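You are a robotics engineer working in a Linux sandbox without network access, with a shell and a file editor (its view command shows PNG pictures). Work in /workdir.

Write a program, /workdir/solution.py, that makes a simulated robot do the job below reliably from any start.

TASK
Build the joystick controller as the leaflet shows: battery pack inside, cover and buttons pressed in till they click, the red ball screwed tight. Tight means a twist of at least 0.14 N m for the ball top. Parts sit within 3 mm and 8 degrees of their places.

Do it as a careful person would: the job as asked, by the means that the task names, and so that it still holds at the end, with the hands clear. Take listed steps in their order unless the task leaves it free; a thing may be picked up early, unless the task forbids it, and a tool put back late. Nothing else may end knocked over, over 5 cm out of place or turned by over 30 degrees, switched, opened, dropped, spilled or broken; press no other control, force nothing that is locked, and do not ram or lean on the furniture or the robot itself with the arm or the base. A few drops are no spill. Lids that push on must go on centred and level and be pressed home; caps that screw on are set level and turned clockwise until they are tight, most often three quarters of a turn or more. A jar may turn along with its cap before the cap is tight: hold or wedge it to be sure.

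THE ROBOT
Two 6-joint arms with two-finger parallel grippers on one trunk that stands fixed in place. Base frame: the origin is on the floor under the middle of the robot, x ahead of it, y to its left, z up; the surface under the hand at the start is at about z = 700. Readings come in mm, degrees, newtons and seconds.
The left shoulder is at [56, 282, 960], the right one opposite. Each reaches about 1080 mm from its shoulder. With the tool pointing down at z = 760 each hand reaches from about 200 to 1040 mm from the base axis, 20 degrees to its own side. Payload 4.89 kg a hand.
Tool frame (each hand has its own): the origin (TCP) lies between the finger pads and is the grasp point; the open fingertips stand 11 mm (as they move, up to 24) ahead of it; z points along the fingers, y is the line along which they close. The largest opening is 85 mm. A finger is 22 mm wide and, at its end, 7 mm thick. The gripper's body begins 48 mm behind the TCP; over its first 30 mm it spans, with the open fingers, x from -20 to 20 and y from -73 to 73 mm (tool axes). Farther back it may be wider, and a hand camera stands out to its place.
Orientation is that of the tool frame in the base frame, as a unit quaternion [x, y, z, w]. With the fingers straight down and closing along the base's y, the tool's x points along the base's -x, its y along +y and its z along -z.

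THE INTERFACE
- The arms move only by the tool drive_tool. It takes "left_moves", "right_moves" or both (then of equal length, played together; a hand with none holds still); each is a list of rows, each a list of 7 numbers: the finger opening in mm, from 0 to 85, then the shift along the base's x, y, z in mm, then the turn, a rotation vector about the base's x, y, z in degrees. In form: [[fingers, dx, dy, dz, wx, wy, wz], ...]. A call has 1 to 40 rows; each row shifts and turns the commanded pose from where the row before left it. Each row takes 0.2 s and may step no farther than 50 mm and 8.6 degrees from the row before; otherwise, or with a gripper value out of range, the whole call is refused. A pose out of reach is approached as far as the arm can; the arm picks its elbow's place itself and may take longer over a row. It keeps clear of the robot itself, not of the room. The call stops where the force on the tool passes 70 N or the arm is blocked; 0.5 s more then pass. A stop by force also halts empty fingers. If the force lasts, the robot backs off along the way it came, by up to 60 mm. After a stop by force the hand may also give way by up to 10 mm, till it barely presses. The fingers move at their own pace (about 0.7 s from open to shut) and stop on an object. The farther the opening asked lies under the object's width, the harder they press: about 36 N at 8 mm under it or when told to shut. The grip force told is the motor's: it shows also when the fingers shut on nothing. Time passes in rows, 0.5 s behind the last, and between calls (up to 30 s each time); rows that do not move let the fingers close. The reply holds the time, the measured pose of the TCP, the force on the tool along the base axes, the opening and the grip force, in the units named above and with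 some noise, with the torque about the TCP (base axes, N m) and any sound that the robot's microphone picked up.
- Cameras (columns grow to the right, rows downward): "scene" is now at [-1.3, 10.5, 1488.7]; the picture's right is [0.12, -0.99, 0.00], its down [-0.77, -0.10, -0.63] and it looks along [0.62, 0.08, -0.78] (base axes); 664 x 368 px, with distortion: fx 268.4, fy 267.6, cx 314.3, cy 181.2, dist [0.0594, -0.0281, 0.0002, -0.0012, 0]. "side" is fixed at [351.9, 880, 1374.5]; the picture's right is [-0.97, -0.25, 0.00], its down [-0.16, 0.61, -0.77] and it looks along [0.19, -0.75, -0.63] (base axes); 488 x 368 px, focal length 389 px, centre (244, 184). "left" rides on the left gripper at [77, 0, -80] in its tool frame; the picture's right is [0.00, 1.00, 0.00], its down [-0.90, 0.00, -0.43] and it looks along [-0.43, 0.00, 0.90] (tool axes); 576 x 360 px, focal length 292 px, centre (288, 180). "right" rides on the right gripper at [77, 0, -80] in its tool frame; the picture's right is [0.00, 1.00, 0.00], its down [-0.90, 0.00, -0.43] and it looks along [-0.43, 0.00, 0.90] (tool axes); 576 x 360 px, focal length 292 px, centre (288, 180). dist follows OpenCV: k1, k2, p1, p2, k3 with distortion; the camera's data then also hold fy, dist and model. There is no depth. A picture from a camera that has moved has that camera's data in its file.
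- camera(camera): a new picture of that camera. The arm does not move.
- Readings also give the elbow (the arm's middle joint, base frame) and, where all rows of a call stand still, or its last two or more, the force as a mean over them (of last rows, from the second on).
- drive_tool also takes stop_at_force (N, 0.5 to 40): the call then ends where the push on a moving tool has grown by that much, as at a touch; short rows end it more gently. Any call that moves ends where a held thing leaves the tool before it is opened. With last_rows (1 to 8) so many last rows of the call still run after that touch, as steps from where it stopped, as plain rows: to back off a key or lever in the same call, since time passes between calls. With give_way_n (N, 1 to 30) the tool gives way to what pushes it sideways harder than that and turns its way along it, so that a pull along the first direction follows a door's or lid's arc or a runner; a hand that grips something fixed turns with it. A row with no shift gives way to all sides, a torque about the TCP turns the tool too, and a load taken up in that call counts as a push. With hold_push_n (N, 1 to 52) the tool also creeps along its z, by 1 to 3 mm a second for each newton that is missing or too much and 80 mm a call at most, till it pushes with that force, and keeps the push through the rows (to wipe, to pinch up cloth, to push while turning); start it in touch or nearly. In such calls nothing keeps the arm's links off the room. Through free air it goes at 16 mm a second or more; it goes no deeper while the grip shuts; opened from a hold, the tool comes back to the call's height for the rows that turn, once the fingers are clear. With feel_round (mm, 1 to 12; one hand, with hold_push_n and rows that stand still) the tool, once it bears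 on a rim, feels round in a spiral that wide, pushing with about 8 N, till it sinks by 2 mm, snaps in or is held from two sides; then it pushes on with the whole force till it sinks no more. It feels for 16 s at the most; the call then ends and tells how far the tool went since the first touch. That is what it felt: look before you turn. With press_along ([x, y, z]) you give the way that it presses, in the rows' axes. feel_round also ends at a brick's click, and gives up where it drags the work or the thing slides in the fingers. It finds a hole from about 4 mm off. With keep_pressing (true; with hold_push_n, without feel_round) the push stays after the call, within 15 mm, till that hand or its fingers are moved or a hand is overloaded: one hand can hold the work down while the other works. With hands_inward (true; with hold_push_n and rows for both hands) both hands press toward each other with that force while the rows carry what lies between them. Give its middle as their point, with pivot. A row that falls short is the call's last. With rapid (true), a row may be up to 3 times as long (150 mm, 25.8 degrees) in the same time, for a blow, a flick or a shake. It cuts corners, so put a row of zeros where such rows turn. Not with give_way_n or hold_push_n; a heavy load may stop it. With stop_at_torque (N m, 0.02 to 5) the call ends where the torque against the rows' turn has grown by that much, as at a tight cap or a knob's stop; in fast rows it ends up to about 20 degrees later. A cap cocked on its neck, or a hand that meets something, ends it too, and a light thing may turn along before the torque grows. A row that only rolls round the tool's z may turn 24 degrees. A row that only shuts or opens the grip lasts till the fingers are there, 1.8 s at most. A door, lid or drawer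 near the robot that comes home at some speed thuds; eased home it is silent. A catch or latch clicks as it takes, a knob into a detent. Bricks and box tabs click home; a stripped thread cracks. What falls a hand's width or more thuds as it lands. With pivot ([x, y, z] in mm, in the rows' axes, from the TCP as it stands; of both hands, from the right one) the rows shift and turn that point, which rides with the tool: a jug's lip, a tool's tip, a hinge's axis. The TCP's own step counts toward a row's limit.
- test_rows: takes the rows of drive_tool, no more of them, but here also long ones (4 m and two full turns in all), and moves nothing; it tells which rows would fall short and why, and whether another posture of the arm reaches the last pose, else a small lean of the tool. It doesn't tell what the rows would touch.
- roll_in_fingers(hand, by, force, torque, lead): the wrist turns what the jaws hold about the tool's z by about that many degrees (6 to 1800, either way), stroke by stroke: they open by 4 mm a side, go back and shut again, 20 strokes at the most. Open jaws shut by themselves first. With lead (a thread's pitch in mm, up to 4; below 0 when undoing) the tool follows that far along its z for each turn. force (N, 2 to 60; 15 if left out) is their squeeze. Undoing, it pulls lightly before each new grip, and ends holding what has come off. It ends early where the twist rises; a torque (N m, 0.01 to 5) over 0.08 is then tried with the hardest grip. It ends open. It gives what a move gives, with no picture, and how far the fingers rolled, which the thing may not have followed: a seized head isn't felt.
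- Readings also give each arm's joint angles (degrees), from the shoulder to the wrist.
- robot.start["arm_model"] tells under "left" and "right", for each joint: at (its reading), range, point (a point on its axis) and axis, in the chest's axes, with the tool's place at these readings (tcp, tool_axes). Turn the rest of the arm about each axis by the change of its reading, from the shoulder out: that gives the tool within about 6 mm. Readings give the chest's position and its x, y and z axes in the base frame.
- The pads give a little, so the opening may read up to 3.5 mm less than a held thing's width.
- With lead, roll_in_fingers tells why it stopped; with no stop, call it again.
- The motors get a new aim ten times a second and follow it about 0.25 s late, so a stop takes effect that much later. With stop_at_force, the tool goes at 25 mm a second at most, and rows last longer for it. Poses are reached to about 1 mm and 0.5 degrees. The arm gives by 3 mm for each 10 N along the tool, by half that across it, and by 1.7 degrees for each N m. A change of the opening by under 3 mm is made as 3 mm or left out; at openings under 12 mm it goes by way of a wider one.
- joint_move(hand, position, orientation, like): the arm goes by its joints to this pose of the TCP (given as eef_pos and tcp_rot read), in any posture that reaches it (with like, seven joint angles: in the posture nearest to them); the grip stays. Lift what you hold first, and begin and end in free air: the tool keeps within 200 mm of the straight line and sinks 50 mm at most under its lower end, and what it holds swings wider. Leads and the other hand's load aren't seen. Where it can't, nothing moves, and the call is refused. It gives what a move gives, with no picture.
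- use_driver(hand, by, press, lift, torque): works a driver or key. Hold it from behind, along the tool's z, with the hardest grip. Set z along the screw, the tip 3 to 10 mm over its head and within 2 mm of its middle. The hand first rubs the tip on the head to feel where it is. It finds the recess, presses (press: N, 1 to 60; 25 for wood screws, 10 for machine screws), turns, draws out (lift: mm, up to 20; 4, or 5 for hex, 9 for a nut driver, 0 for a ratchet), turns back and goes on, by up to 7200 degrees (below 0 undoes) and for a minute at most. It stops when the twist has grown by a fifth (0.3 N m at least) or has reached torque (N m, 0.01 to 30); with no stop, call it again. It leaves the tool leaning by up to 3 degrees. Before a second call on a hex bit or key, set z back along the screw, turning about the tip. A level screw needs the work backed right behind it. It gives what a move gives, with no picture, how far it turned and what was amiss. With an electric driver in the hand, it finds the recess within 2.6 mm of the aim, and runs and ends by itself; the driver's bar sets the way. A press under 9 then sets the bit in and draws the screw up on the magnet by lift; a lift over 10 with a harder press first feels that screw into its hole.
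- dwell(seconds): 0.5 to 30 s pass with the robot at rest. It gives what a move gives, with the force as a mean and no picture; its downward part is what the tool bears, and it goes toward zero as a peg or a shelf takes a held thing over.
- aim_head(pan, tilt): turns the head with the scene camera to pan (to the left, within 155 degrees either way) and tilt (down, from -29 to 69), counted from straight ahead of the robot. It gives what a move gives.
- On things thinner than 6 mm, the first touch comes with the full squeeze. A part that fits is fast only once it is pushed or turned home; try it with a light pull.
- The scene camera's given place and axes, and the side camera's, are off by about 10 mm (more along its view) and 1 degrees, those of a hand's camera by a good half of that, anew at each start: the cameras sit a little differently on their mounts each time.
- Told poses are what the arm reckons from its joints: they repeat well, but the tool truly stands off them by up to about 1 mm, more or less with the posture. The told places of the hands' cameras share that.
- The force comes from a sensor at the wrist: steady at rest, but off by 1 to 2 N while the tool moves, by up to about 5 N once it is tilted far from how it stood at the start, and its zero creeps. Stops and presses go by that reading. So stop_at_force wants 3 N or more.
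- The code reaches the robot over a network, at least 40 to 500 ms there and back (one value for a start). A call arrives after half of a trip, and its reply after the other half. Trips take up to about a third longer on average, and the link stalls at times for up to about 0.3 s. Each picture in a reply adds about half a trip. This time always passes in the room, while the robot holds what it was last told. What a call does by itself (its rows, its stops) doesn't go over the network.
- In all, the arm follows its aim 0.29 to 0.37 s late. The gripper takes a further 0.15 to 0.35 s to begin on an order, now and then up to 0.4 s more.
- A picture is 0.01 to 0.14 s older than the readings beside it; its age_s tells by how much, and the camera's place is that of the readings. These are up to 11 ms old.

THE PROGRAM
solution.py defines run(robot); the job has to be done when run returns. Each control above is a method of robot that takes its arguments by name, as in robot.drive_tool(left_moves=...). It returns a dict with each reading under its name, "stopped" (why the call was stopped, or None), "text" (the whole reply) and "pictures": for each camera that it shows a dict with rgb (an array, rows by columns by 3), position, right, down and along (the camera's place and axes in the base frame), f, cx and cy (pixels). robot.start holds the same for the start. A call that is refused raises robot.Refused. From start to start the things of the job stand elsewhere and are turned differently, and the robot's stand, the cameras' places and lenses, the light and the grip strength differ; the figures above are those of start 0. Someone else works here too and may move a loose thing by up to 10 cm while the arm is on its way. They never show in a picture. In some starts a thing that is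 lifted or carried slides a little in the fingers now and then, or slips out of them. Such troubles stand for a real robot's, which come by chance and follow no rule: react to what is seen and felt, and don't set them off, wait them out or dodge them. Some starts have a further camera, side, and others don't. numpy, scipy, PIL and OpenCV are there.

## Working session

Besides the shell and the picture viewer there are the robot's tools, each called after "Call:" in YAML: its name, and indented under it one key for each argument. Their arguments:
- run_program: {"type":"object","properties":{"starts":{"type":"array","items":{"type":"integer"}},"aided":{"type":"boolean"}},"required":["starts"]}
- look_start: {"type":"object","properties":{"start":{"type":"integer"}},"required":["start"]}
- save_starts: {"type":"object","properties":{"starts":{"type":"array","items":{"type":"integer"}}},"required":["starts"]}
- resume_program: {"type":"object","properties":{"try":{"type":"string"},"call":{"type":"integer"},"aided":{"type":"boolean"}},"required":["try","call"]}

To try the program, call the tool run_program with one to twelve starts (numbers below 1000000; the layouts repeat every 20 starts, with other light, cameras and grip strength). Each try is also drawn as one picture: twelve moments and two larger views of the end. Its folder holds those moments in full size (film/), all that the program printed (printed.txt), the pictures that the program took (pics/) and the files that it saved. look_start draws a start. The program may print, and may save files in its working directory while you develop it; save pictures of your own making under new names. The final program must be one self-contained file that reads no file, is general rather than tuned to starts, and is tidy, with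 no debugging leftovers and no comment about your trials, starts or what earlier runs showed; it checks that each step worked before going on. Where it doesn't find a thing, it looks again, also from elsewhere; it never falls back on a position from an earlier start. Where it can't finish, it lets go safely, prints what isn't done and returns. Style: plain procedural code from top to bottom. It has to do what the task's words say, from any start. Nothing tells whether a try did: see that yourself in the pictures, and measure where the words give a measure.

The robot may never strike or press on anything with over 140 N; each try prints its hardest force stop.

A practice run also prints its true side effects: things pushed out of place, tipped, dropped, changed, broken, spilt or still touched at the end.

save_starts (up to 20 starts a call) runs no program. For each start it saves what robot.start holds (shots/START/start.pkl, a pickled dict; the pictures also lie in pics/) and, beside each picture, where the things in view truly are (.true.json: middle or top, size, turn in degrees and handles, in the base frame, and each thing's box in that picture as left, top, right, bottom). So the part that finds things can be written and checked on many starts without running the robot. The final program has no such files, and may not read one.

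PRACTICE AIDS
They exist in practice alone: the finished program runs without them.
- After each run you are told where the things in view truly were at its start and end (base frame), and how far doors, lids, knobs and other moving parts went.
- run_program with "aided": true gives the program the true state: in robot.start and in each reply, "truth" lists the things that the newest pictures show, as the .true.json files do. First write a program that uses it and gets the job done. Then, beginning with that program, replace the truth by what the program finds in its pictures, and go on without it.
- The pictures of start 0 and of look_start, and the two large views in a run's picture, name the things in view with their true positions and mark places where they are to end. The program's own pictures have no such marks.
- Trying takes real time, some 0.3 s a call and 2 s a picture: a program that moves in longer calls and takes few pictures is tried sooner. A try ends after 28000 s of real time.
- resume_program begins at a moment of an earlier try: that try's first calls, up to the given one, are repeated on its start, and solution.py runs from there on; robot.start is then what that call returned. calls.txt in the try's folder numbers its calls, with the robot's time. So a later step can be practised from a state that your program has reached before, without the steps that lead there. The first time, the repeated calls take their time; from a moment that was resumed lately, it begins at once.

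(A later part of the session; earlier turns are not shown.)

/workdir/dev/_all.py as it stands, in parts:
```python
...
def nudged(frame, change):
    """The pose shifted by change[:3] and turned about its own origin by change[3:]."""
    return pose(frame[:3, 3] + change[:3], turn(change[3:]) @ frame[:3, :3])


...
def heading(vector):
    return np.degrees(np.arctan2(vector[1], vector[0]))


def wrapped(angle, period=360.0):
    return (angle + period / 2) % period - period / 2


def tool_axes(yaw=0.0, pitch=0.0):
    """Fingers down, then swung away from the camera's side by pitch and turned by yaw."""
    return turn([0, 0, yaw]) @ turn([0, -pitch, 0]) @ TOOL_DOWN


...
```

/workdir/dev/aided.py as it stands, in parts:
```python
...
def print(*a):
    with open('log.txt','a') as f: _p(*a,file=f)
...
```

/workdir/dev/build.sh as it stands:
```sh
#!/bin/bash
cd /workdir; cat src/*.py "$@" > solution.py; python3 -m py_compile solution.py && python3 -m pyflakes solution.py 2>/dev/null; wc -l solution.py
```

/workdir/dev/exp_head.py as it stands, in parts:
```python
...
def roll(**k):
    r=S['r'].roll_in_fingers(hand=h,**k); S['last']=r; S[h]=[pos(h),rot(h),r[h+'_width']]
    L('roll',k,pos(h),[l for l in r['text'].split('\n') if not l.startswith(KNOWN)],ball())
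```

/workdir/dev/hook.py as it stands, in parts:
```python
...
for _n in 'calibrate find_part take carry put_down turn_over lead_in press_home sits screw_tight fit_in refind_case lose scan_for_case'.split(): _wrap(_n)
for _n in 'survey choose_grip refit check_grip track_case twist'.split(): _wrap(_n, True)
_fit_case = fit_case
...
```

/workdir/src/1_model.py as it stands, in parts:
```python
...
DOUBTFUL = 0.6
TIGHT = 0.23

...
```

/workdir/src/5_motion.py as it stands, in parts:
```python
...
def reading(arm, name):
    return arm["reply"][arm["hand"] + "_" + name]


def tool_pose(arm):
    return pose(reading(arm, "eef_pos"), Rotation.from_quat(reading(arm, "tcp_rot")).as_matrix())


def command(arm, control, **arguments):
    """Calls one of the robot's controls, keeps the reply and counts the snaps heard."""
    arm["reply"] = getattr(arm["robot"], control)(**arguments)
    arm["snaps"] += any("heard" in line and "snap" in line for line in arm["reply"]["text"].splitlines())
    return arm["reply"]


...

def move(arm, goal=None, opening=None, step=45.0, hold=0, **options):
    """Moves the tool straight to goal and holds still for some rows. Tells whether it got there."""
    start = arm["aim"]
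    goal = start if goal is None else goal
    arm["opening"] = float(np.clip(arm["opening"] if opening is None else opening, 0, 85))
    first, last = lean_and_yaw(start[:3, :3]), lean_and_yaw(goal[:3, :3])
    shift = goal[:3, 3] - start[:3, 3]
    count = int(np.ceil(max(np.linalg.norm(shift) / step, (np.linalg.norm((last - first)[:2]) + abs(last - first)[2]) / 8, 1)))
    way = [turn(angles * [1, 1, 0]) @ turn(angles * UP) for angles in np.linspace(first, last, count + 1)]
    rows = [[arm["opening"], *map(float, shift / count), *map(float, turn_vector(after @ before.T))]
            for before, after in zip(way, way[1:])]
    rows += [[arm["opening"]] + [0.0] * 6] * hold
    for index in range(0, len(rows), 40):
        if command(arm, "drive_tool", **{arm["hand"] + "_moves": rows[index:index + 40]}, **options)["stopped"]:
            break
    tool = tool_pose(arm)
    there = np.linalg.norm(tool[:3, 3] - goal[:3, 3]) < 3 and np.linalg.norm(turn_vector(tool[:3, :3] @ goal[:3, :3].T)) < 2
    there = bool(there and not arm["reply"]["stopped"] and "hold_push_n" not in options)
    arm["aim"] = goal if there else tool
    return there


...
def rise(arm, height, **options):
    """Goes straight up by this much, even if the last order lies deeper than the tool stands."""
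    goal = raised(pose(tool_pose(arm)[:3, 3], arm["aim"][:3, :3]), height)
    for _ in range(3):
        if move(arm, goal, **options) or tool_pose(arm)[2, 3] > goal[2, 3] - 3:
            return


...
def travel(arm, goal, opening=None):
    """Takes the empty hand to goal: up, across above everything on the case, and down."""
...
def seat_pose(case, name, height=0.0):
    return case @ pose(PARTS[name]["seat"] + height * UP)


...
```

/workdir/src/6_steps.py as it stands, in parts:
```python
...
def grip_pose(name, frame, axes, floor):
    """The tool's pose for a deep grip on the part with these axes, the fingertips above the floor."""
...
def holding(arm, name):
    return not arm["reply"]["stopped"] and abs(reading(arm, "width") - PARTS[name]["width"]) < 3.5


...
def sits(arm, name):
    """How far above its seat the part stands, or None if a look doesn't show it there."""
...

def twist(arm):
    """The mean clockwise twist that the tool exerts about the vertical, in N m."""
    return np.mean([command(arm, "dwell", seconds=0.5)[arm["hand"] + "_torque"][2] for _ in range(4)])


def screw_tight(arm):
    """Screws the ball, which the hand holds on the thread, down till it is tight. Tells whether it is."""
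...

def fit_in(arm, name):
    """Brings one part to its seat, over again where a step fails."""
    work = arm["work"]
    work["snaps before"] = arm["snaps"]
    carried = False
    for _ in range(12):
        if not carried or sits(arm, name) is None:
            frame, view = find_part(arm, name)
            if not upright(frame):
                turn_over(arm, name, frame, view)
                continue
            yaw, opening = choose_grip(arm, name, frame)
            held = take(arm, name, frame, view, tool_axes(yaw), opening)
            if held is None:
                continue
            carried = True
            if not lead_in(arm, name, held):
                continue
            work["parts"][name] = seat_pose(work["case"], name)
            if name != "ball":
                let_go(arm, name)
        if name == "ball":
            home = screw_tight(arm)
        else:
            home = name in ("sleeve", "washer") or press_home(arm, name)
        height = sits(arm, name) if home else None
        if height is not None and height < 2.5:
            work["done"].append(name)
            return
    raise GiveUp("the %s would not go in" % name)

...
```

Call:
resume_program:
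  try: "013_start1"
  call: 107
  aided: true

```text
start 1: the program ran to its end; ended at 479 s after 93 calls; force stops 0; side effects: none; picture: runs/016_start1/film.png
truly, at the start (base frame, mm): battery pack middle [690.0, 275.0, 717.0], turned -90.0 degrees; lever sleeve middle [498.0, 428.0, 716.0], turned -140.0 degrees; dust washer middle [585.0, 235.0, 714.0], turned -90.0 degrees; red arcade button middle [648.0, -240.0, 721.0], turned 176.0 degrees; yellow arcade button middle [778.0, -330.0, 721.0], turned 176.0 degrees; green arcade button middle [716.0, -245.0, 721.0], turned 176.0 degrees; blue arcade button middle [710.0, -325.0, 721.0], turned 176.0 degrees; orange arcade button middle [642.0, -320.0, 721.0], turned 176.0 degrees; teal arcade button middle [580.0, -235.0, 721.0], turned 176.0 degrees; small white arcade button middle [574.0, -315.0, 721.0], turned 176.0 degrees; small pink arcade button middle [783.0, -250.0, 721.0], turned 176.0 degrees; battery cover middle [770.0, 275.0, 714.0], turned -90.0 degrees; ball top middle [637.0, 275.0, 721.0], turned -180.0 degrees; button tray middle [679.0, -282.0, 706.0], turned -94.0 degrees; lever parts tray middle [675.0, 275.0, 708.0], turned -90.0 degrees; joystick controller case middle [690.0, 0.0, 748.0], turned -90.0 degrees
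truly, at the end (base frame, mm): battery pack middle [690.0, 275.0, 717.0], turned -90.0 degrees; lever sleeve middle [664.0, 78.0, 769.0], turned -128.0 degrees; dust washer middle [664.0, 77.0, 754.0], turned -90.0 degrees; red arcade button middle [648.0, -240.0, 721.0], turned 176.0 degrees; yellow arcade button middle [778.0, -330.0, 721.0], turned 176.0 degrees; green arcade button middle [716.0, -245.0, 721.0], turned 176.0 degrees; blue arcade button middle [710.0, -325.0, 721.0], turned 176.0 degrees; orange arcade button middle [642.0, -320.0, 721.0], turned 176.0 degrees; teal arcade button middle [580.0, -235.0, 721.0], turned 176.0 degrees; small white arcade button middle [574.0, -315.0, 721.0], turned 176.0 degrees; small pink arcade button middle [783.0, -250.0, 721.0], turned 176.0 degrees; battery cover middle [770.0, 275.0, 714.0], turned -90.0 degrees; ball top middle [664.0, 78.0, 802.0], turned 130.0 degrees; joystick controller case middle [689.0, 0.0, 748.0], turned -90.0 degrees; lever parts tray middle [675.0, 275.0, 708.0], turned -90.0 degrees; joystick controller leaflet middle [948.0, -12.0, 833.0], turned -90.0 degrees
```

```bash
cd /workdir && cat runs/016_start1/log.txt | cut -c1-260
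```

```text
roll {'by': 280, 'force': 20, 'torque': 0.2, 'lead': 1.0} [664.8  78.4 817.3] ['fingers rolled: 280.0', 'strokes: 3'] [([664.0, 78.0, 802.0], -99.0)]
shut T [0.023, 0.04, 0.03] sd [0.012, 0.008, 0.008] F [-2.7  0.5 -0. ] w 34.8 g 37.2 yaw 80.2 [([664.0, 78.0, 802.0], -99.0)]
0.05 None [-0.03, -0.09, 0.04] T [-0.02, -0.042, 0.015] sd [0.034, 0.023, 0.011] F [-4.3  1.9  0.6] w 34.8 g 38.1 yaw 35.0 [([664.0, 78.0, 802.0], -144.0)]
0.05 None [0.07, -0.03, 0.05] T [0.05, 0.008, 0.04] sd [0.007, 0.019, 0.007] F [-0.1 -0.   0. ] w 34.8 g 38.1 yaw -9.9 [([664.0, 78.0, 802.0], 171.0)]
0.05 stopped in row 7 (left hand): the torque grew by the amount asked; the commanded pose is now the measured one [-0.08, 0.08, -0.03] T [-0.04, 0.018, 0.01] sd [0.293, 0.124, 0.032] F [ 0.  -0.1  0.2] w 34.8 g 37.4 yaw -16.9 [([664.0, 78.0, 802.0], 164.0)]
0.1 stopped in row 9 (left hand): the torque grew by the amount asked; the commanded pose is now the measured one [-0.04, -0.03, -0.08] T [-0.025, -0.025, -0.023] sd [0.011, 0.011, 0.004] F [0.  0.2 0.2] w 34.8 g 38.1 yaw 19.1 [([664.0, 78.0, 802.0], 153.0)]
0.15 stopped in row 4 (left hand): the torque grew by the amount asked; the commanded pose is now the measured one [0.0, -0.01, -0.11] T [-0.018, 0.015, -0.025] sd [0.011, 0.011, 0.011] F [0.2 0.3 0.2] w 34.0 g 37.7 yaw 25.2 [([664.0, 78.0, 802.0], 149.0)]
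0.2 stopped in row 4 (left hand): the torque grew by the amount asked; the commanded pose is now the measured one [-0.01, 0.02, -0.04] T [0.01, 0.035, -0.035] sd [0.016, 0.009, 0.005] F [ 0.3 -0.   0.1] w 34.3 g 37.9 yaw 26.3 [([664.0, 78.0, 802.0], 145.0)]
0.25 stopped in row 5 (left hand): the torque grew by the amount asked; the commanded pose is now the measured one [0.0, 0.0, -0.08] T [0.042, 0.03, -0.038] sd [0.075, 0.047, 0.016] F [ 0.2 -0.2  0.7] w 34.8 g 37.4 yaw 24.2 [([664.0, 78.0, 802.0], 139.0)]
0.3 stopped in row 3 (left hand): the torque grew by the amount asked; the commanded pose is now the measured one [-0.05, -0.01, -0.23] T [0.022, -0.032, -0.042] sd [0.083, 0.053, 0.037] F [ 0.4 -0.2  0.5] w 34.8 g 37.7 yaw 28.2 [([664.0, 78.0, 802.0], 137.0)]
0.35 stopped in row 3 (left hand): the torque grew by the amount asked; the commanded pose is now the measured one [-0.04, -0.03, -0.26] T [-0.105, -0.028, -0.018] sd [0.13, 0.053, 0.072] F [-0.1  0.1  0.8] w 34.8 g 37.7 yaw 27.3 [([664.0, 78.0, 802.0], 134.0)
0.4 stopped in row 4 (left hand): the torque grew by the amount asked; the commanded pose is now the measured one [-0.34, -0.2, -0.11] T [0.028, 0.03, 0.003] sd [0.321, 0.121, 0.057] F [0.6 0.2 1. ] w 34.3 g 38.0 yaw 26.6 [([664.0, 78.0, 802.0], 130.0)]
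```

```bash
cd /workdir && python3 - <<'EOF'
import re
s=open('src/6_steps.py').read()
a=s.index('def twist(arm):'); b=s.index('def fit_in(arm, name):')
s=s[:a]+'''def screw_tight(arm, height):
    """Screws the ball, which stands on the thread this far over its seat, down. Tells whether it is tight."""
    def around(yaw, height):
        ball = seat_pose(arm["work"]["case"], "ball", height)
        return grip_pose("ball", ball, tool_axes(wrapped(heading(ball[:3, 0]), 180) + yaw), ball[2, 3])

    if not holding(arm, "ball"):
        travel(arm, around(0, height + 35), 50.0)
        move(arm, around(0, height), step=3.0, stop_at_force=5)
        move(arm, opening=25.0, hold=2)
    seated = tight = False
    if holding(arm, "ball"):
        move(arm, hold=3, hold_push_n=5)
        for _ in range(6):
            stopped = command(arm, "roll_in_fingers", hand=arm["hand"], by=720, force=20, torque=0.2, lead=1.0)["stopped"]
            arm["aim"], arm["opening"] = tool_pose(arm), reading(arm, "width")
            if stopped:
                seated = "twist" in stopped
                break
    for twist in TWISTS if seated else ():
        grip = around(25, 0.0)
        grip[:2, 3] = tool_pose(arm)[:2, 3]
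        move(arm, opening=50.0)
        move(arm, grip, hold=1, stop_at_force=10)
        move(arm, opening=0.0, hold=2)
        move(arm, nudged(grip, (0, 0, 0, 0, 0, -50)), swing=1.5, stop_at_torque=twist)
        tight = "torque" in (arm["reply"]["stopped"] or "")
        if tight:
            move(arm, nudged(arm["aim"], (0, 0, 0, 0, 0, -8)), swing=2.0)
            break
    move(arm, opening=55.0, hold=1)
    rise(arm, 45, step=15.0)
    return tight


'''+s[b:]
s=s.replace('''        if not carried or sits(arm, name) is None:
            frame''','''        height = sits(arm, name) if carried else None
        if height is None:
            frame''').replace('home = screw_tight(arm)','home = screw_tight(arm, height)')
open('src/6_steps.py','w').write(s)
s=open('src/5_motion.py').read()
s=s.replace('def move(arm, goal=None, opening=None, step=45.0, hold=0, **options):','def move(arm, goal=None, opening=None, step=45.0, swing=8.0, hold=0, **options):').replace('abs(last - first)[2]) / 8, 1)','abs(last - first)[2]) / swing, 1)')
open('src/5_motion.py','w').write(s)
s=open('src/1_model.py').read()
s=s.replace('TIGHT = 0.23','TWISTS = (0.45, 0.3, 0.18)')
open('src/1_model.py','w').write(s)
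s=open('dev/hook.py').read()
s=s.replace(" track_case twist'"," track_case'")
open('dev/hook.py','w').write(s)
EOF
dev/build.sh dev/hook.py
```

```text
1314 solution.py
```

Call:
run_program:
  starts: [4,7,9,11]

```text
start 4: the program ran to its end; ended at 667 s after 405 calls; force stops 0; side effects: joy ball is still touched; picture: runs/017_start4/film.png
truly, at the start (base frame, mm): battery pack middle [690.0, 325.0, 717.0], turned -90.0 degrees; lever sleeve middle [585.0, 365.0, 721.0], turned -90.0 degrees; dust washer middle [585.0, 285.0, 714.0], turned -90.0 degrees; red arcade button middle [642.0, -232.0, 721.0], turned -177.0 degrees; yellow arcade button middle [782.0, -304.0, 721.0], turned -177.0 degrees; green arcade button middle [710.0, -228.0, 721.0], turned -177.0 degrees; blue arcade button middle [714.0, -308.0, 721.0], turned -177.0 degrees; orange arcade button middle [646.0, -312.0, 721.0], turned -177.0 degrees; teal arcade button middle [574.0, -236.0, 721.0], turned -177.0 degrees; small white arcade button middle [578.0, -316.0, 721.0], turned -177.0 degrees; small pink arcade button middle [778.0, -225.0, 721.0], turned -177.0 degrees; battery cover middle [770.0, 325.0, 714.0], turned -90.0 degrees; ball top middle [637.0, 325.0, 721.0], turned -180.0 degrees; joystick controller case middle [690.0, 50.0, 748.0], turned -90.0 degrees; lever parts tray middle [675.0, 325.0, 708.0], turned -90.0 degrees; button tray middle [678.0, -270.0, 706.0], turned -87.0 degrees
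truly, at the end (base frame, mm): battery pack middle [758.0, 120.0, 735.0], turned -90.0 degrees; lever sleeve middle [664.0, 128.0, 769.0], turned -90.0 degrees; dust washer middle [664.0, 128.0, 754.0], turned -90.0 degrees; red arcade button middle [691.0, 38.0, 747.0], turned -175.0 degrees; yellow arcade button middle [701.0, -6.0, 747.0], turned -171.0 degrees; green arcade button middle [691.0, -50.0, 747.0], turned -176.0 degrees; blue arcade button middle [637.0, 38.0, 747.0], turned -176.0 degrees; orange arcade button middle [647.0, -6.0, 747.0], turned -177.0 degrees; teal arcade button middle [637.0, -50.0, 747.0], turned -176.0 degrees; small white arcade button middle [757.0, 5.0, 747.0], turned -176.0 degrees; small pink arcade button middle [757.0, -45.0, 747.0], turned 153.0 degrees; battery cover middle [757.0, 120.0, 758.0], turned -90.0 degrees; ball top middle [664.0, 128.0, 809.0], turned -180.0 degrees; joystick controller case middle [689.0, 50.0, 748.0], turned -90.0 degrees; lever parts tray middle [675.0, 325.0, 708.0], turned -90.0 degrees; joystick controller leaflet middle [953.0, 62.0, 833.0], turned -92.0 degrees
Traceback (most recent call last):
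  File "solution.py", line 1312, in run
    try: _run(robot)
         ~~~~^^^^^^^
  File "solution.py", line 1263, in run
    fit_in(arm, name)
    ~~~~~~^^^^^^^^^^^
  File "solution.py", line 1287, in g
    try: r = f(*a, **k)
             ~^^^^^^^^^
  File "solution.py", line 1236, in fit_in
    home = screw_tight(arm, height)
  File "solution.py", line 1287, in g
    try: r = f(*a, **k)
             ~^^^^^^^^^
  File "solution.py", line 1185, in screw_tight
    travel(arm, around(0, height + 35), 50.0)
                          ~~~~~~~^~~~
TypeError: unsupported operand type(s) for +: 'NoneType' and 'int'

cpu 21 s, pictures 79

start 7: the program ran to its end; ended at 629 s after 371 calls; force stops 0; side effects: joy ball is still touched; picture: runs/017_start7/film.png
truly, at the start (base frame, mm): battery pack middle [640.0, 375.0, 717.0], turned -90.0 degrees; lever sleeve middle [535.0, 415.0, 721.0], turned -90.0 degrees; dust washer middle [535.0, 335.0, 714.0], turned -90.0 degrees; red arcade button middle [591.0, -135.0, 721.0], turned -180.0 degrees; yellow arcade button middle [727.0, -215.0, 721.0], turned -180.0 degrees; green arcade button middle [659.0, -135.0, 721.0], turned 180.0 degrees; blue arcade button middle [659.0, -215.0, 721.0], turned 180.0 degrees; orange arcade button middle [591.0, -215.0, 721.0], turned -180.0 degrees; teal arcade button middle [523.0, -135.0, 721.0], turned -180.0 degrees; small white arcade button middle [523.0, -215.0, 721.0], turned 180.0 degrees; small pink arcade button middle [727.0, -135.0, 721.0], turned 180.0 degrees; battery cover middle [720.0, 375.0, 714.0], turned -90.0 degrees; ball top middle [587.0, 375.0, 721.0], turned -180.0 degrees; button tray middle [625.0, -175.0, 706.0], turned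 -90.0 degrees; lever parts tray middle [625.0, 375.0, 708.0], turned -90.0 degrees; joystick controller case middle [640.0, 100.0, 748.0], turned -90.0 degrees
truly, at the end (base frame, mm): battery pack middle [707.0, 170.0, 735.0], turned -89.0 degrees; lever sleeve middle [614.0, 178.0, 769.0], turned -89.0 degrees; dust washer middle [614.0, 177.0, 754.0], turned -104.0 degrees; red arcade button middle [642.0, 88.0, 747.0], turned 180.0 degrees; yellow arcade button middle [652.0, 44.0, 747.0], turned 180.0 degrees; green arcade button middle [642.0, 0.0, 747.0], turned 179.0 degrees; blue arcade button middle [588.0, 88.0, 747.0], turned -180.0 degrees; orange arcade button middle [598.0, 44.0, 747.0], turned -180.0 degrees; teal arcade button middle [588.0, 0.0, 747.0], turned -179.0 degrees; small white arcade button middle [708.0, 55.0, 747.0], turned 179.0 degrees; small pink arcade button middle [708.0, 5.0, 747.0], turned -179.0 degrees; battery cover middle [707.0, 170.0, 758.0], turned -89.0 degrees; ball top middle [614.0, 178.0, 809.0], turned -180.0 degrees; joystick controller case middle [640.0, 100.0, 748.0], turned -90.0 degrees; lever parts tray middle [625.0, 375.0, 708.0], turned -90.0 degrees; joystick controller leaflet middle [897.0, 143.0, 833.0], turned -89.0 degrees
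Traceback (most recent call last):
  File "solution.py", line 1312, in run
    try: _run(robot)
         ~~~~^^^^^^^
  File "solution.py", line 1263, in run
    fit_in(arm, name)
    ~~~~~~^^^^^^^^^^^
  File "solution.py", line 1287, in g
    try: r = f(*a, **k)
             ~^^^^^^^^^
  File "solution.py", line 1236, in fit_in
    home = screw_tight(arm, height)
  File "solution.py", line 1287, in g
    try: r = f(*a, **k)
             ~^^^^^^^^^
  File "solution.py", line 1185, in screw_tight
    travel(arm, around(0, height + 35), 50.0)
                          ~~~~~~~^~~~
TypeError: unsupported operand type(s) for +: 'NoneType' and 'int'

cpu 20 s, pictures 76

start 9: the program ran to its end; ended at 703 s after 457 calls; force stops 0; side effects: joy ball is still touched; picture: runs/017_start9/film.png
truly, at the start (base frame, mm): battery pack middle [643.0, 294.0, 717.0], turned -90.0 degrees; lever sleeve middle [538.0, 334.0, 721.0], turned -90.0 degrees; dust washer middle [538.0, 254.0, 714.0], turned -90.0 degrees; red arcade button middle [591.0, -235.0, 721.0], turned -180.0 degrees; yellow arcade button middle [727.0, -315.0, 721.0], turned -180.0 degrees; green arcade button middle [659.0, -235.0, 721.0], turned 180.0 degrees; blue arcade button middle [659.0, -315.0, 721.0], turned 180.0 degrees; orange arcade button middle [591.0, -315.0, 721.0], turned -180.0 degrees; teal arcade button middle [523.0, -235.0, 721.0], turned -180.0 degrees; small white arcade button middle [523.0, -315.0, 721.0], turned 180.0 degrees; small pink arcade button middle [727.0, -235.0, 721.0], turned 180.0 degrees; battery cover middle [723.0, 294.0, 714.0], turned -90.0 degrees; ball top middle [590.0, 294.0, 721.0], turned 180.0 degrees; button tray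 middle [625.0, -275.0, 706.0], turned -90.0 degrees; lever parts tray middle [628.0, 294.0, 708.0], turned -90.0 degrees; joystick controller case middle [640.0, 0.0, 748.0], turned -90.0 degrees
truly, at the end (base frame, mm): battery pack middle [699.0, 77.0, 735.0], turned -89.0 degrees; lever sleeve middle [605.0, 83.0, 769.0], turned -84.0 degrees; dust washer middle [606.0, 84.0, 754.0], turned -108.0 degrees; red arcade button middle [633.0, -6.0, 747.0], turned -179.0 degrees; yellow arcade button middle [644.0, -50.0, 747.0], turned -179.0 degrees; green arcade button middle [634.0, -94.0, 747.0], turned -180.0 degrees; blue arcade button middle [579.0, -7.0, 747.0], turned -177.0 degrees; orange arcade button middle [590.0, -51.0, 747.0], turned 180.0 degrees; teal arcade button middle [580.0, -95.0, 747.0], turned -180.0 degrees; small white arcade button middle [700.0, -38.0, 747.0], turned -178.0 degrees; small pink arcade button middle [700.0, -88.0, 747.0], turned -179.0 degrees; battery cover middle [698.0, 77.0, 758.0], turned -89.0 degrees; ball top middle [605.0, 84.0, 809.0], turned -176.0 degrees; joystick controller case middle [631.0, 6.0, 748.0], turned -89.0 degrees; lever parts tray middle [628.0, 294.0, 708.0], turned -90.0 degrees; joystick controller leaflet middle [896.0, 3.0, 833.0], turned -88.0 degrees
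Traceback (most recent call last):
  File "solution.py", line 1312, in run
    try: _run(robot)
         ~~~~^^^^^^^
  File "solution.py", line 1263, in run
    fit_in(arm, name)
    ~~~~~~^^^^^^^^^^^
  File "solution.py", line 1287, in g
    try: r = f(*a, **k)
             ~^^^^^^^^^
  File "solution.py", line 1236, in fit_in
    home = screw_tight(arm, height)
  File "solution.py", line 1287, in g
    try: r = f(*a, **k)
             ~^^^^^^^^^
  File "solution.py", line 1185, in screw_tight
    travel(arm, around(0, height + 35), 50.0)
                          ~~~~~~~^~~~
TypeError: unsupported operand type(s) for +: 'NoneType' and 'int'

cpu 23 s, pictures 88

start 11: the program ran to its end; ended at 556 s after 381 calls; force stops 0; side effects: joy ball is still touched; picture: runs/017_start11/film.png
truly, at the start (base frame, mm): battery pack middle [640.0, 325.0, 717.0], turned -90.0 degrees; lever sleeve middle [535.0, 365.0, 721.0], turned -90.0 degrees; dust washer middle [535.0, 285.0, 714.0], turned -90.0 degrees; red arcade button middle [590.0, -195.0, 721.0], turned -179.0 degrees; yellow arcade button middle [727.0, -274.0, 721.0], turned -179.0 degrees; green arcade button middle [658.0, -195.0, 721.0], turned -179.0 degrees; blue arcade button middle [659.0, -275.0, 721.0], turned -179.0 degrees; orange arcade button middle [591.0, -275.0, 721.0], turned -179.0 degrees; teal arcade button middle [522.0, -196.0, 721.0], turned -179.0 degrees; small white arcade button middle [523.0, -276.0, 721.0], turned -179.0 degrees; small pink arcade button middle [726.0, -194.0, 721.0], turned -179.0 degrees; battery cover middle [720.0, 325.0, 714.0], turned -90.0 degrees; ball top middle [587.0, 325.0, 721.0], turned -180.0 degrees; lever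 parts tray middle [625.0, 325.0, 708.0], turned -90.0 degrees; button tray middle [624.0, -235.0, 706.0], turned -89.0 degrees; joystick controller case middle [640.0, 50.0, 748.0], turned -90.0 degrees
truly, at the end (base frame, mm): battery pack middle [707.0, 121.0, 735.0], turned -89.0 degrees; lever sleeve middle [614.0, 128.0, 769.0], turned -70.0 degrees; dust washer middle [614.0, 128.0, 754.0], turned -90.0 degrees; red arcade button middle [641.0, 38.0, 747.0], turned -179.0 degrees; yellow arcade button middle [652.0, -6.0, 747.0], turned -179.0 degrees; green arcade button middle [642.0, -50.0, 747.0], turned -180.0 degrees; blue arcade button middle [587.0, 38.0, 747.0], turned -179.0 degrees; orange arcade button middle [598.0, -6.0, 747.0], turned -179.0 degrees; teal arcade button middle [588.0, -50.0, 747.0], turned -177.0 degrees; small white arcade button middle [708.0, 5.0, 747.0], turned -180.0 degrees; small pink arcade button middle [708.0, -45.0, 747.0], turned -177.0 degrees; battery cover middle [707.0, 120.0, 758.0], turned -89.0 degrees; ball top middle [614.0, 128.0, 809.0], turned -179.0 degrees; joystick controller case middle [639.0, 50.0, 748.0], turned -90.0 degrees; lever parts tray middle [625.0, 325.0, 708.0], turned -90.0 degrees; joystick controller leaflet middle [914.0, 72.0, 833.0], turned -90.0 degrees
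Traceback (most recent call last):
  File "solution.py", line 1312, in run
    try: _run(robot)
         ~~~~^^^^^^^
  File "solution.py", line 1263, in run
    fit_in(arm, name)
    ~~~~~~^^^^^^^^^^^
  File "solution.py", line 1287, in g
    try: r = f(*a, **k)
             ~^^^^^^^^^
  File "solution.py", line 1236, in fit_in
    home = screw_tight(arm, height)
  File "solution.py", line 1287, in g
    try: r = f(*a, **k)
             ~^^^^^^^^^
  File "solution.py", line 1185, in screw_tight
    travel(arm, around(0, height + 35), 50.0)
                          ~~~~~~~^~~~
TypeError: unsupported operand type(s) for +: 'NoneType' and 'int'

cpu 21 s, pictures 77
```

```bash
cd /workdir && cat > dev/sumlog.py <<'EOF'
import sys,re,glob
for pat in sys.argv[1:]:
  for d in sorted(glob.glob('runs/'+pat)):
    lines=open(d+'/log.txt').read().split('\n')
    out=[];cur=None
    for l in lines:
        s=l.strip()
        m=re.match(r'> fit_in (\w+)',s)
        if m: cur=[m.group(1),[]]; out.append(cur); continue
        if cur is None: 
            if not out: out.append(['pre',[]])
            cur=out[0]
        ev=cur[1]
        if s.startswith('picture'): ev.append('p')
        elif s.startswith('> calibrate'): ev.append('CAL')
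        elif s.startswith('< take') : ev.append('T' if 'None' not in s else 'Tfail')
        elif s.startswith('< lead_in'): ev.append('L' if 'True' in s else 'Lfail')
        elif s.startswith('< press_home'): ev.append('H' if 'True' in s else 'Hfail')
        elif s.startswith('< screw_tight'): ev.append('S' if 'True' in s else 'Sfail')
        elif s.startswith('< sits'): ev.append('s='+s.split('=')[-1].strip())
        elif re.match(r'> (lose|put_down|turn_over|refind_case|stand_up|lay_out)',s): ev.append(s.split()[1].upper())
        elif s.startswith('< track_case') and 'False' in s: ev.append('trackfail')
        elif s.startswith('.'):
            if 'feel_round' in s: ev.append('f')
            if 'left the tool' in s: ev.append('LEFT')
            if 'thud' in s: ev.append('THUD')
            if 'crack' in s: ev.append('CRACK')
            if 'passed 70' in s or 'blocked' in s: ev.append('FORCE')
            if 'short' in s: ev.append('short')
    def comp(ev):
        r=[];n=0
        for e in ev+['']:
            if e=='p': n+=1
            else:
                if n: r.append('%dp'%n); n=0
                if e: r.append(e)
        return ' '.join(r)
    nominal=re.compile(r'^(3|4)p T 1p (f )?L (H |S )?1p s=-?[01]\.\d+$')
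    print(d, '|', ' | '.join('%s: %s'%(n,comp(ev)) for n,ev in out if not nominal.match(comp(ev))))
    print('    sits', ' '.join('%s'%[e[2:-1] for e in ev if e.startswith('s=')][-1:] for n,ev in out[1:]).replace("['",'').replace("']",''), '| feel', [n for n,ev in out if 'f' in ev])
EOF
python3 dev/sumlog.py '017*'; grep -n "case P" runs/017_start9/log.txt | awk '{print $1,$3,$4,$5,$6,$NF}' | head -60
```

```text
runs/017_start11 | pre: CAL 5p CAL 9p T 1p L H 1p s=-1.65 3p T 1p L H 1p s=0.31 4p T 1p L H 1p s=1.28 3p T 1p L H 1p s=0.77 3p T 1p L H 1p s=0.68 3p T 1p L H 1p s=1.46 3p T 1p L H 1p s=0.67 3p T 1p L H 1p s=0.70 3p T 1p L H 1p s=1.20 3p T 1p L H 1p s=0.95 4p T 1p L 1p s=1.02 3p T 1p L 1p s=0.75 3p T 1p L
    sits  | feel []
runs/017_start4 | pre: CAL 5p CAL 9p T 1p L H 1p s=-1.21 3p T 1p f 1p L H 1p s=0.84 4p T 1p L H 1p s=0.75 2p Tfail 3p T 1p L H 1p s=0.39 3p T 1p L H 1p s=0.85 3p T 1p L H 1p s=0.60 3p T 1p L H 1p s=0.88 3p T 1p L H 1p s=0.51 3p T 1p L H 1p s=0.70 3p T 1p L H 1p s=0.90 3p T 1p L 1p s=-0.21 3p T 1p L 1p s=0.11 3p T 1p L
    sits  | feel ['pre']
runs/017_start7 | pre: CAL 5p CAL 9p T 1p L H 1p s=-1.81 3p T 1p L H 1p s=0.61 4p T 1p L H 1p s=1.53 3p T 1p L H 1p s=0.53 3p T 1p L H 1p s=0.38 3p T 1p L H 1p s=0.80 3p T 1p L H 1p s=0.86 3p T 1p L H 1p s=0.54 3p T 1p L H 1p s=0.75 3p T 1p L H 1p s=0.48 3p T 1p L 1p s=-0.51 3p T 1p L 1p s=0.22 3p T 1p L
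    sits  | feel []
runs/017_start9 | pre: CAL 5p CAL 9p T 1p L H 1p s=-1.17 3p T 1p L H 1p s=0.30 4p T 1p L H 1p s=1.11 3p T 1p L H 1p s=0.41 3p T 1p L H 1p s=0.38 3p T 1p L H 1p s=0.70 3p T 1p L H 1p s=0.71 3p T 1p f L H 1p s=0.67 3p T 1p f L H 1p s=0.49 3p T 1p L H 1p s=1.10 3p T 1p L 1p s=-0.51 3p T 1p L 1p s=0.58 3p T 1p f 1p f 1p f 1p f 1p f PUT_DOWN Lfail 1p s=None 3p T 1p f 1p f 1p f 1p L
    sits  | feel ['pre']
9: P[631.3 5. 764.5] z[0. 0.84
18: P[638.9 1.1 752.1] z[0. 0.86
24: P[639.6 -1.1 752.7] z[0. 0.99
33: P[640.1 -0.2 752.6] z[0. 0.99
64: P[640. -0.1 752.6] z[0. 0.98
85: P[639.7 0.2 752.6] z[0. 0.94
116: P[639.8 0.1 752.6] z[0. 0.98
133: P[640. 0.1 752.6] z[0. 0.99
168: P[638.8 1.3 752.1] z[0. 0.89
190: P[638.6 1.2 752.1] z[0. 0.85
221: P[638.7 1.2 752.1] z[0. 0.78
238: P[638.9 1.5 752.1] z[0. 0.77
269: P[639.1 1. 752.1] z[0. 0.88
287: P[638.9 1.4 752.1] z[0. 0.93
318: P[638.8 1.2 752.1] z[0. 0.89
339: P[638.8 1.3 752.1] z[0. 0.87
370: P[638.9 1.5 752.1] z[0. 0.84
392: P[638.6 1.4 752.1] z[0. 0.82
423: P[638.7 1.7 752.1] z[0. 0.86
446: P[637.8 -0. 752.1] z[0. 0.88
477: P[637.3 -0. 752.1] z[0. 0.84
499: P[636.7 -2. 752.1] z[0. 0.90
530: P[636.4 -1.7 752.1] z[0. 0.79
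549: P[636.5 -2.2 752.1] z[0. 1.00
582: P[637.9 -3.4 752.6] z[0. 1.00
593: P[637.9 -3.4 752.6] z[0. 0.98
625: P[637.9 -4.1 752.6] z[0. 0.96
639: P[638. -3.5 752.6] z[0. 1.00
671: P[638.1 -3.5 752.6] z[0. 1.00
683: P[636.7 -1.9 752.6] z[0. 0.99
697: P[635.9 -0.4 752.6] z[0. 0.99
711: P[635.2 0.9 752.6] z[0. 0.99
725: P[634.3 2.2 752.6] z[0. 0.99
746: P[633.6 3.2 752.6] z[0. 0.98
775: P[633.8 3.3 752.6] z[0. 0.99
787: P[633. 4.5 752.6] z[0. 0.99
799: P[632. 4.6 752.6] z[0. 0.99
810: P[631. 5.8 752.6] z[0. 0.99
```

```bash
cd /workdir && sed -i "s/r'> fit_in (\\\\w+)'/r'> fit_in +(\\\\w+)'/" dev/sumlog.py && python3 dev/sumlog.py '017*'; sed -n '652,725p' runs/017_start9/log.txt | cut -c1-300
```

```text
runs/017_start11 | pre: CAL 5p CAL 5p | ball: 3p T 1p L
    sits -1.6 0.3 1.2 0.7 0.6 1.4 0.6 0.7 1.2 0.9 1.0 0.7 [] | feel []
runs/017_start4 | pre: CAL 5p CAL 5p | cover: 3p T 1p f 1p L H 1p s=0.84 | pink: 2p Tfail 3p T 1p L H 1p s=0.39 | ball: 3p T 1p L
    sits -1.2 0.8 0.7 0.3 0.8 0.6 0.8 0.5 0.7 0.9 -0.2 0.1 [] | feel ['cover']
runs/017_start7 | pre: CAL 5p CAL 5p | ball: 3p T 1p L
    sits -1.8 0.6 1.5 0.5 0.3 0.8 0.8 0.5 0.7 0.4 -0.5 0.2 [] | feel []
runs/017_start9 | pre: CAL 5p CAL 5p | ball: 3p T 1p f 1p f 1p f 1p f 1p f PUT_DOWN Lfail 1p s=None 3p T 1p f 1p f 1p f 1p L
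    sits -1.1 0.3 1.1 0.4 0.3 0.7 0.7 0.6 0.4 1.1 -0.5 0.5 Non | feel ['blue', 'orange', 'ball']
   . drive l (49.0, array([-25.3,  -0.1, -14. ,   0. ,   0. ,   0.5]))  at [591.4, 294.8, 870.7] F [0.6, 0.0, 0.3] w 49.1 t 554.5
   . drive l (49.0, array([  0. ,   0. , -79.6,   0. ,   0. ,   0. ]))  at [590.9, 294.7, 790.7] F [0.1, -0.1, 0.7] w 49.1 t 555.7
   . drive l (49.0, array([  0.,   0., -25.,   0.,   0.,   0.])) {'stop_at_force': 5} at [590.8, 294.5, 765.9] F [0.4, 0.2, 0.4] w 49.1 t 557.7
   picture 74
   < refit ball = (P[590.6 294.2 704.6] z[ 0. -0.  1.] y-0.0, 0.91)
   . drive l (49.0, array([ -0.2,   0.3, -34.2,   0. ,   0. ,   0. ])) {'stop_at_force': 5} at [591.3, 294.5, 732.3] F [0.3, 0.4, 0.2] w 49.1 t 561.1
   picture 75
   < refit ball = (P[589.2 294.4 706.6] z[-0.  0.  1.] y-0.0, 0.91)
   . drive l (25.0, array([0., 0., 0., 0., 0., 0.]))  at [591.2, 294.5, 732.3] F [0.1, 0.3, 0.4] w 34.8 t 563.8
   . drive l (25.0, array([ 0.,  0., 12.,  0.,  0.,  0.]))  at [590.8, 294.5, 744.1] F [0.1, 0.2, -0.5] w 34.8 t 565.0
   . drive l (25.0, array([ 0.,  0., 56.,  0.,  0.,  0.]))  at [590.7, 294.6, 800.4] F [0.6, 0.4, -0.7] w 34.8 t 566.3
  < take = P[ 2.  -0.  25.7] z[ 0. -0. -1.] y0.0
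  > lead_in  ball P[ 2.  -0.  25.7] z[ 0. -0. -1.] y0.0
   > carry  ball P[ 2.  -0.  25.7] z[ 0. -0. -1.] y0.0 P[612.3  74.3 809.6] z[0. 0. 1.] y0.5
    . drive l (25.0, array([ 0.1,  0.4, 35.5, -0.2, -0. ,  0.1]))  at [590.7, 294.6, 836.1] F [0.7, 0.3, -0.6] w 34.8 t 567.6
    . drive l (25.0, array([  23.7, -220.3,   -0.1,    0.2,    0.2,   -0.1]))  at [614.3, 74.6, 835.8] F [0.4, 0.3, -0.5] w 34.8 t 570.3
   < carry = True
   picture 76
   < check_grip ball = P[ 2.  -0.  25.7] z[ 0. -0. -1.] y0.0
     case P[638.1  -3.5 752.6] z[0. 0. 1.] y0.5 share 1.00
   < track_case = True
   . drive l (25.0, array([  0.2,   0. , -11. ,   0. ,   0. ,  -0.1]))  at [614.6, 74.8, 824.9] F [0.3, 0.3, 0.1] w 34.8 t 572.0
   . drive l (25.0, array([-0.1, -0.3,  0. ,  0. ,  0. ,  0. ]))  at [614.3, 73.7, 824.7] F [0.6, 0.4, 0.1] w 34.8 t 573.1
   . drive l (25.0, array([0.1, 0.5, 0. , 0. , 0. , 0. ]))  at [614.5, 74.7, 824.7] F [0.8, -0.2, -0.2] w 34.8 t 574.2
   . drive l (25.0, array([ 0.,  0., -9.,  0.,  0.,  0.])) {'stop_at_force': 4} at [614.3, 74.4, 821.5] F [0.5, 0.0, 0.9] w 34.8 t 575.8
   . drive l (25.0, array([0., 0., 0., 0., 0., 0.])) {'hold_push_n': 5, 'feel_round': 2.5} at [612.9, 74.8, 820.4] F [0.5, 0.9, 0.3] w 34.8 t 581.5 the left tool went since the first touch: [-1.4, 0.2, -0.8] stopped in row 5 (left hand): it sank and bears again, or is held from two sides; the comman
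   . drive l (25.0, array([ 0. ,  0. , 14.9,  0. ,  0. ,  0. ]))  at [613.0, 74.1, 835.0] F [0.2, 0.4, -0.2] w 34.8 t 582.6
   > carry  ball P[ 2.  -0.  25.7] z[ 0. -0. -1.] y0.0 P[612.4  74.3 809.6] z[0. 0. 1.] y0.5
   < carry = True
   picture 77
   < check_grip ball = P[ 2.  -0.  25.7] z[ 0. -0. -1.] y0.0
     case P[636.7  -1.9 752.6] z[0. 0. 1.] y0.5 share 0.99
   < track_case = True
   . drive l (25.0, array([  0.1,   1.1, -11. ,   0.1,  -0.1,  -0. ]))  at [613.5, 76.1, 824.2] F [0.3, 0.1, 0.1] w 34.8 t 584.2
   . drive l (25.0, array([-0.3, -0.1,  0. ,  0. ,  0. ,  0. ]))  at [613.5, 76.1, 824.2] F [0.3, -0.1, 0.4] w 34.8 t 585.4
   . drive l (25.0, array([-0.3, -0.1,  0. ,  0. ,  0. ,  0. ]))  at [612.3, 75.9, 824.1] F [0.4, 0.1, 0.0] w 34.8 t 586.4
   . drive l (25.0, array([0.5, 0.1, 0. , 0. , 0. , 0. ]))  at [613.5, 76.3, 824.0] F [0.3, 0.1, -0.1] w 34.8 t 587.5
   . drive l (25.0, array([-0.3, -0.2,  0. ,  0. ,  0. ,  0. ]))  at [612.5, 76.0, 823.9] F [0.3, 0.2, 0.2] w 34.8 t 588.6
   . drive l (25.0, array([ 0.,  0., -9.,  0.,  0.,  0.])) {'stop_at_force': 4} at [612.1, 76.1, 820.6] F [0.2, 0.3, 0.7] w 34.8 t 590.1
   . drive l (25.0, array([0., 0., 0., 0., 0., 0.])) {'hold_push_n': 5, 'feel_round': 2.5} at [612.1, 76.2, 820.6] F [0.6, -0.3, 0.4] w 34.8 t 594.5 the left tool went since the first touch: [-0.1, 0.1, 0.0] stopped in row 5 (left hand): it sank and bears again, or is held from two sides; the comman
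   . drive l (25.0, array([ 0. ,  0. , 14.7,  0. ,  0. ,  0. ]))  at [611.7, 76.4, 835.4] F [0.0, 0.2, -0.2] w 34.8 t 595.5
   > carry  ball P[ 2.  -0.  25.7] z[ 0. -0. -1.] y0.0 P[610.9  75.9 809.6] z[0. 0. 1.] y0.5
   < carry = True
   picture 78
   < check_grip ball = P[ 2.  -0.  25.7] z[ 0. -0. -1.] y0.0
     case P[635.9  -0.4 752.6] z[0. 0. 1.] y0.5 share 0.99
   < track_case = True
   . drive l (25.0, array([  0.2,   1.2, -11. ,   0.1,   0.2,  -0.1]))  at [612.0, 77.0, 824.2] F [0.1, -0.3, 0.0] w 34.8 t 597.2
   . drive l (25.0, array([0.2, 0.3, 0. , 0. , 0. , 0. ]))  at [612.7, 78.0, 824.1] F [0.0, 0.0, -0.3] w 34.8 t 598.3
   . drive l (25.0, array([-0.3, -0.4,  0. ,  0. ,  0. ,  0. ]))  at [612.7, 77.9, 824.1] F [0.3, 0.2, -0.1] w 34.8 t 599.4
   . drive l (25.0, array([-0.3, -0.3,  0. ,  0. ,  0. ,  0. ]))  at [611.9, 76.8, 824.1] F [0.2, 0.5, -0.2] w 34.8 t 600.6
   . drive l (25.0, array([0.3, 0.5, 0. , 0. , 0. , 0. ]))  at [611.8, 78.0, 824.1] F [0.2, 0.2, -0.2] w 34.8 t 601.8
   . drive l (25.0, array([ 0.,  0., -9.,  0.,  0.,  0.])) {'stop_at_force': 4} at [611.6, 77.7, 820.9] F [0.1, 0.0, 0.8] w 34.8 t 603.2
   . drive l (25.0, array([0., 0., 0., 0., 0., 0.])) {'hold_push_n': 5, 'feel_round': 2.5} at [611.6, 77.7, 820.9] F [-0.3, 0.7, 0.6] w 34.8 t 608.0 the left tool went since the first touch: [0.0, 0.0, 0.0] stopped in row 5 (left hand): it sank and bears again, or is held from two sides; the command
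   . drive l (25.0, array([ 0. ,  0. , 14.4,  0. ,  0. ,  0. ]))  at [611.8, 77.5, 834.8] F [-0.3, -0.1, -0.5] w 34.8 t 609.1
   > carry  ball P[ 2.  -0.  25.7] z[ 0. -0. -1.] y0.0 P[610.2  77.4 809.6] z[0. 0. 1.] y0.5
   < carry = True
   picture 79
   < check_grip ball = P[ 2.  -0.  25.7] z[ 0. -0. -1.] y0.0
     case P[635.2   0.9 752.6] z[0. 0. 1.] y0.4 share 0.99
   < track_case = True
   . drive l (25.0, array([  0.2,   1.1, -11. ,   0.1,  -0.1,  -0.2]))  at [611.6, 78.1, 824.4] F [0.4, 0.2, 0.3] w 34.8 t 610.7
   . drive l (25.0, array([0.1, 0.5, 0. , 0. , 0. , 0. ]))  at [611.6, 79.3, 824.3] F [0.1, 0.1, 0.3] w 34.8 t 611.8
   . drive l (25.0, array([ 0.1, -0.3,  0. ,  0. ,  0. ,  0. ]))  at [611.6, 79.3, 824.3] F [-0.2, -0.1, -0.1] w 34.8 t 612.9
   . drive l (25.0, array([ 0.1, -0.3,  0. ,  0. ,  0. ,  0. ]))  at [612.9, 78.3, 824.1] F [0.2, 0.7, -0.1] w 34.8 t 614.0
   . drive l (25.0, array([-0.8,  0.4,  0. ,  0. ,  0. ,  0. ]))  at [611.7, 79.0, 824.0] F [0.5, 0.1, -0.2] w 34.8 t 615.1
   . drive l (25.0, array([ 0.,  0., -9.,  0.,  0.,  0.])) {'stop_at_force': 4} at [611.4, 78.9, 820.8] F [-0.2, 0.1, 0.1] w 34.8 t 616.6
   . drive l (25.0, array([0., 0., 0., 0., 0., 0.])) {'hold_push_n': 5, 'feel_round': 2.5} at [611.3, 79.0, 820.8] F [0.6, -1.0, 0.1] w 34.8 t 620.6 the left tool went since the first touch: [0.0, 0.0, 0.0] stopped in row 5 (left hand): it sank and bears again, or is held from two sides; the command
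   . drive l (25.0, array([ 0. ,  0. , 14.5,  0. ,  0. ,  0. ]))  at [611.0, 79.1, 835.3] F [0.3, 0.0, -0.2] w 34.8 t 621.7
   > carry  ball P[ 2.  -0.  25.7] z[ 0. -0. -1.] y0.0 P[609.7  78.8 809.6] z[0. 0. 1.] y0.4
   < carry = True
   picture 80
   < check_grip ball = P[ 2.  -0.  25.7] z[ 0. -0. -1.] y0.0
     case P[634.3   2.2 752.6] z[0. 0. 1.] y0.3 share 0.99
```

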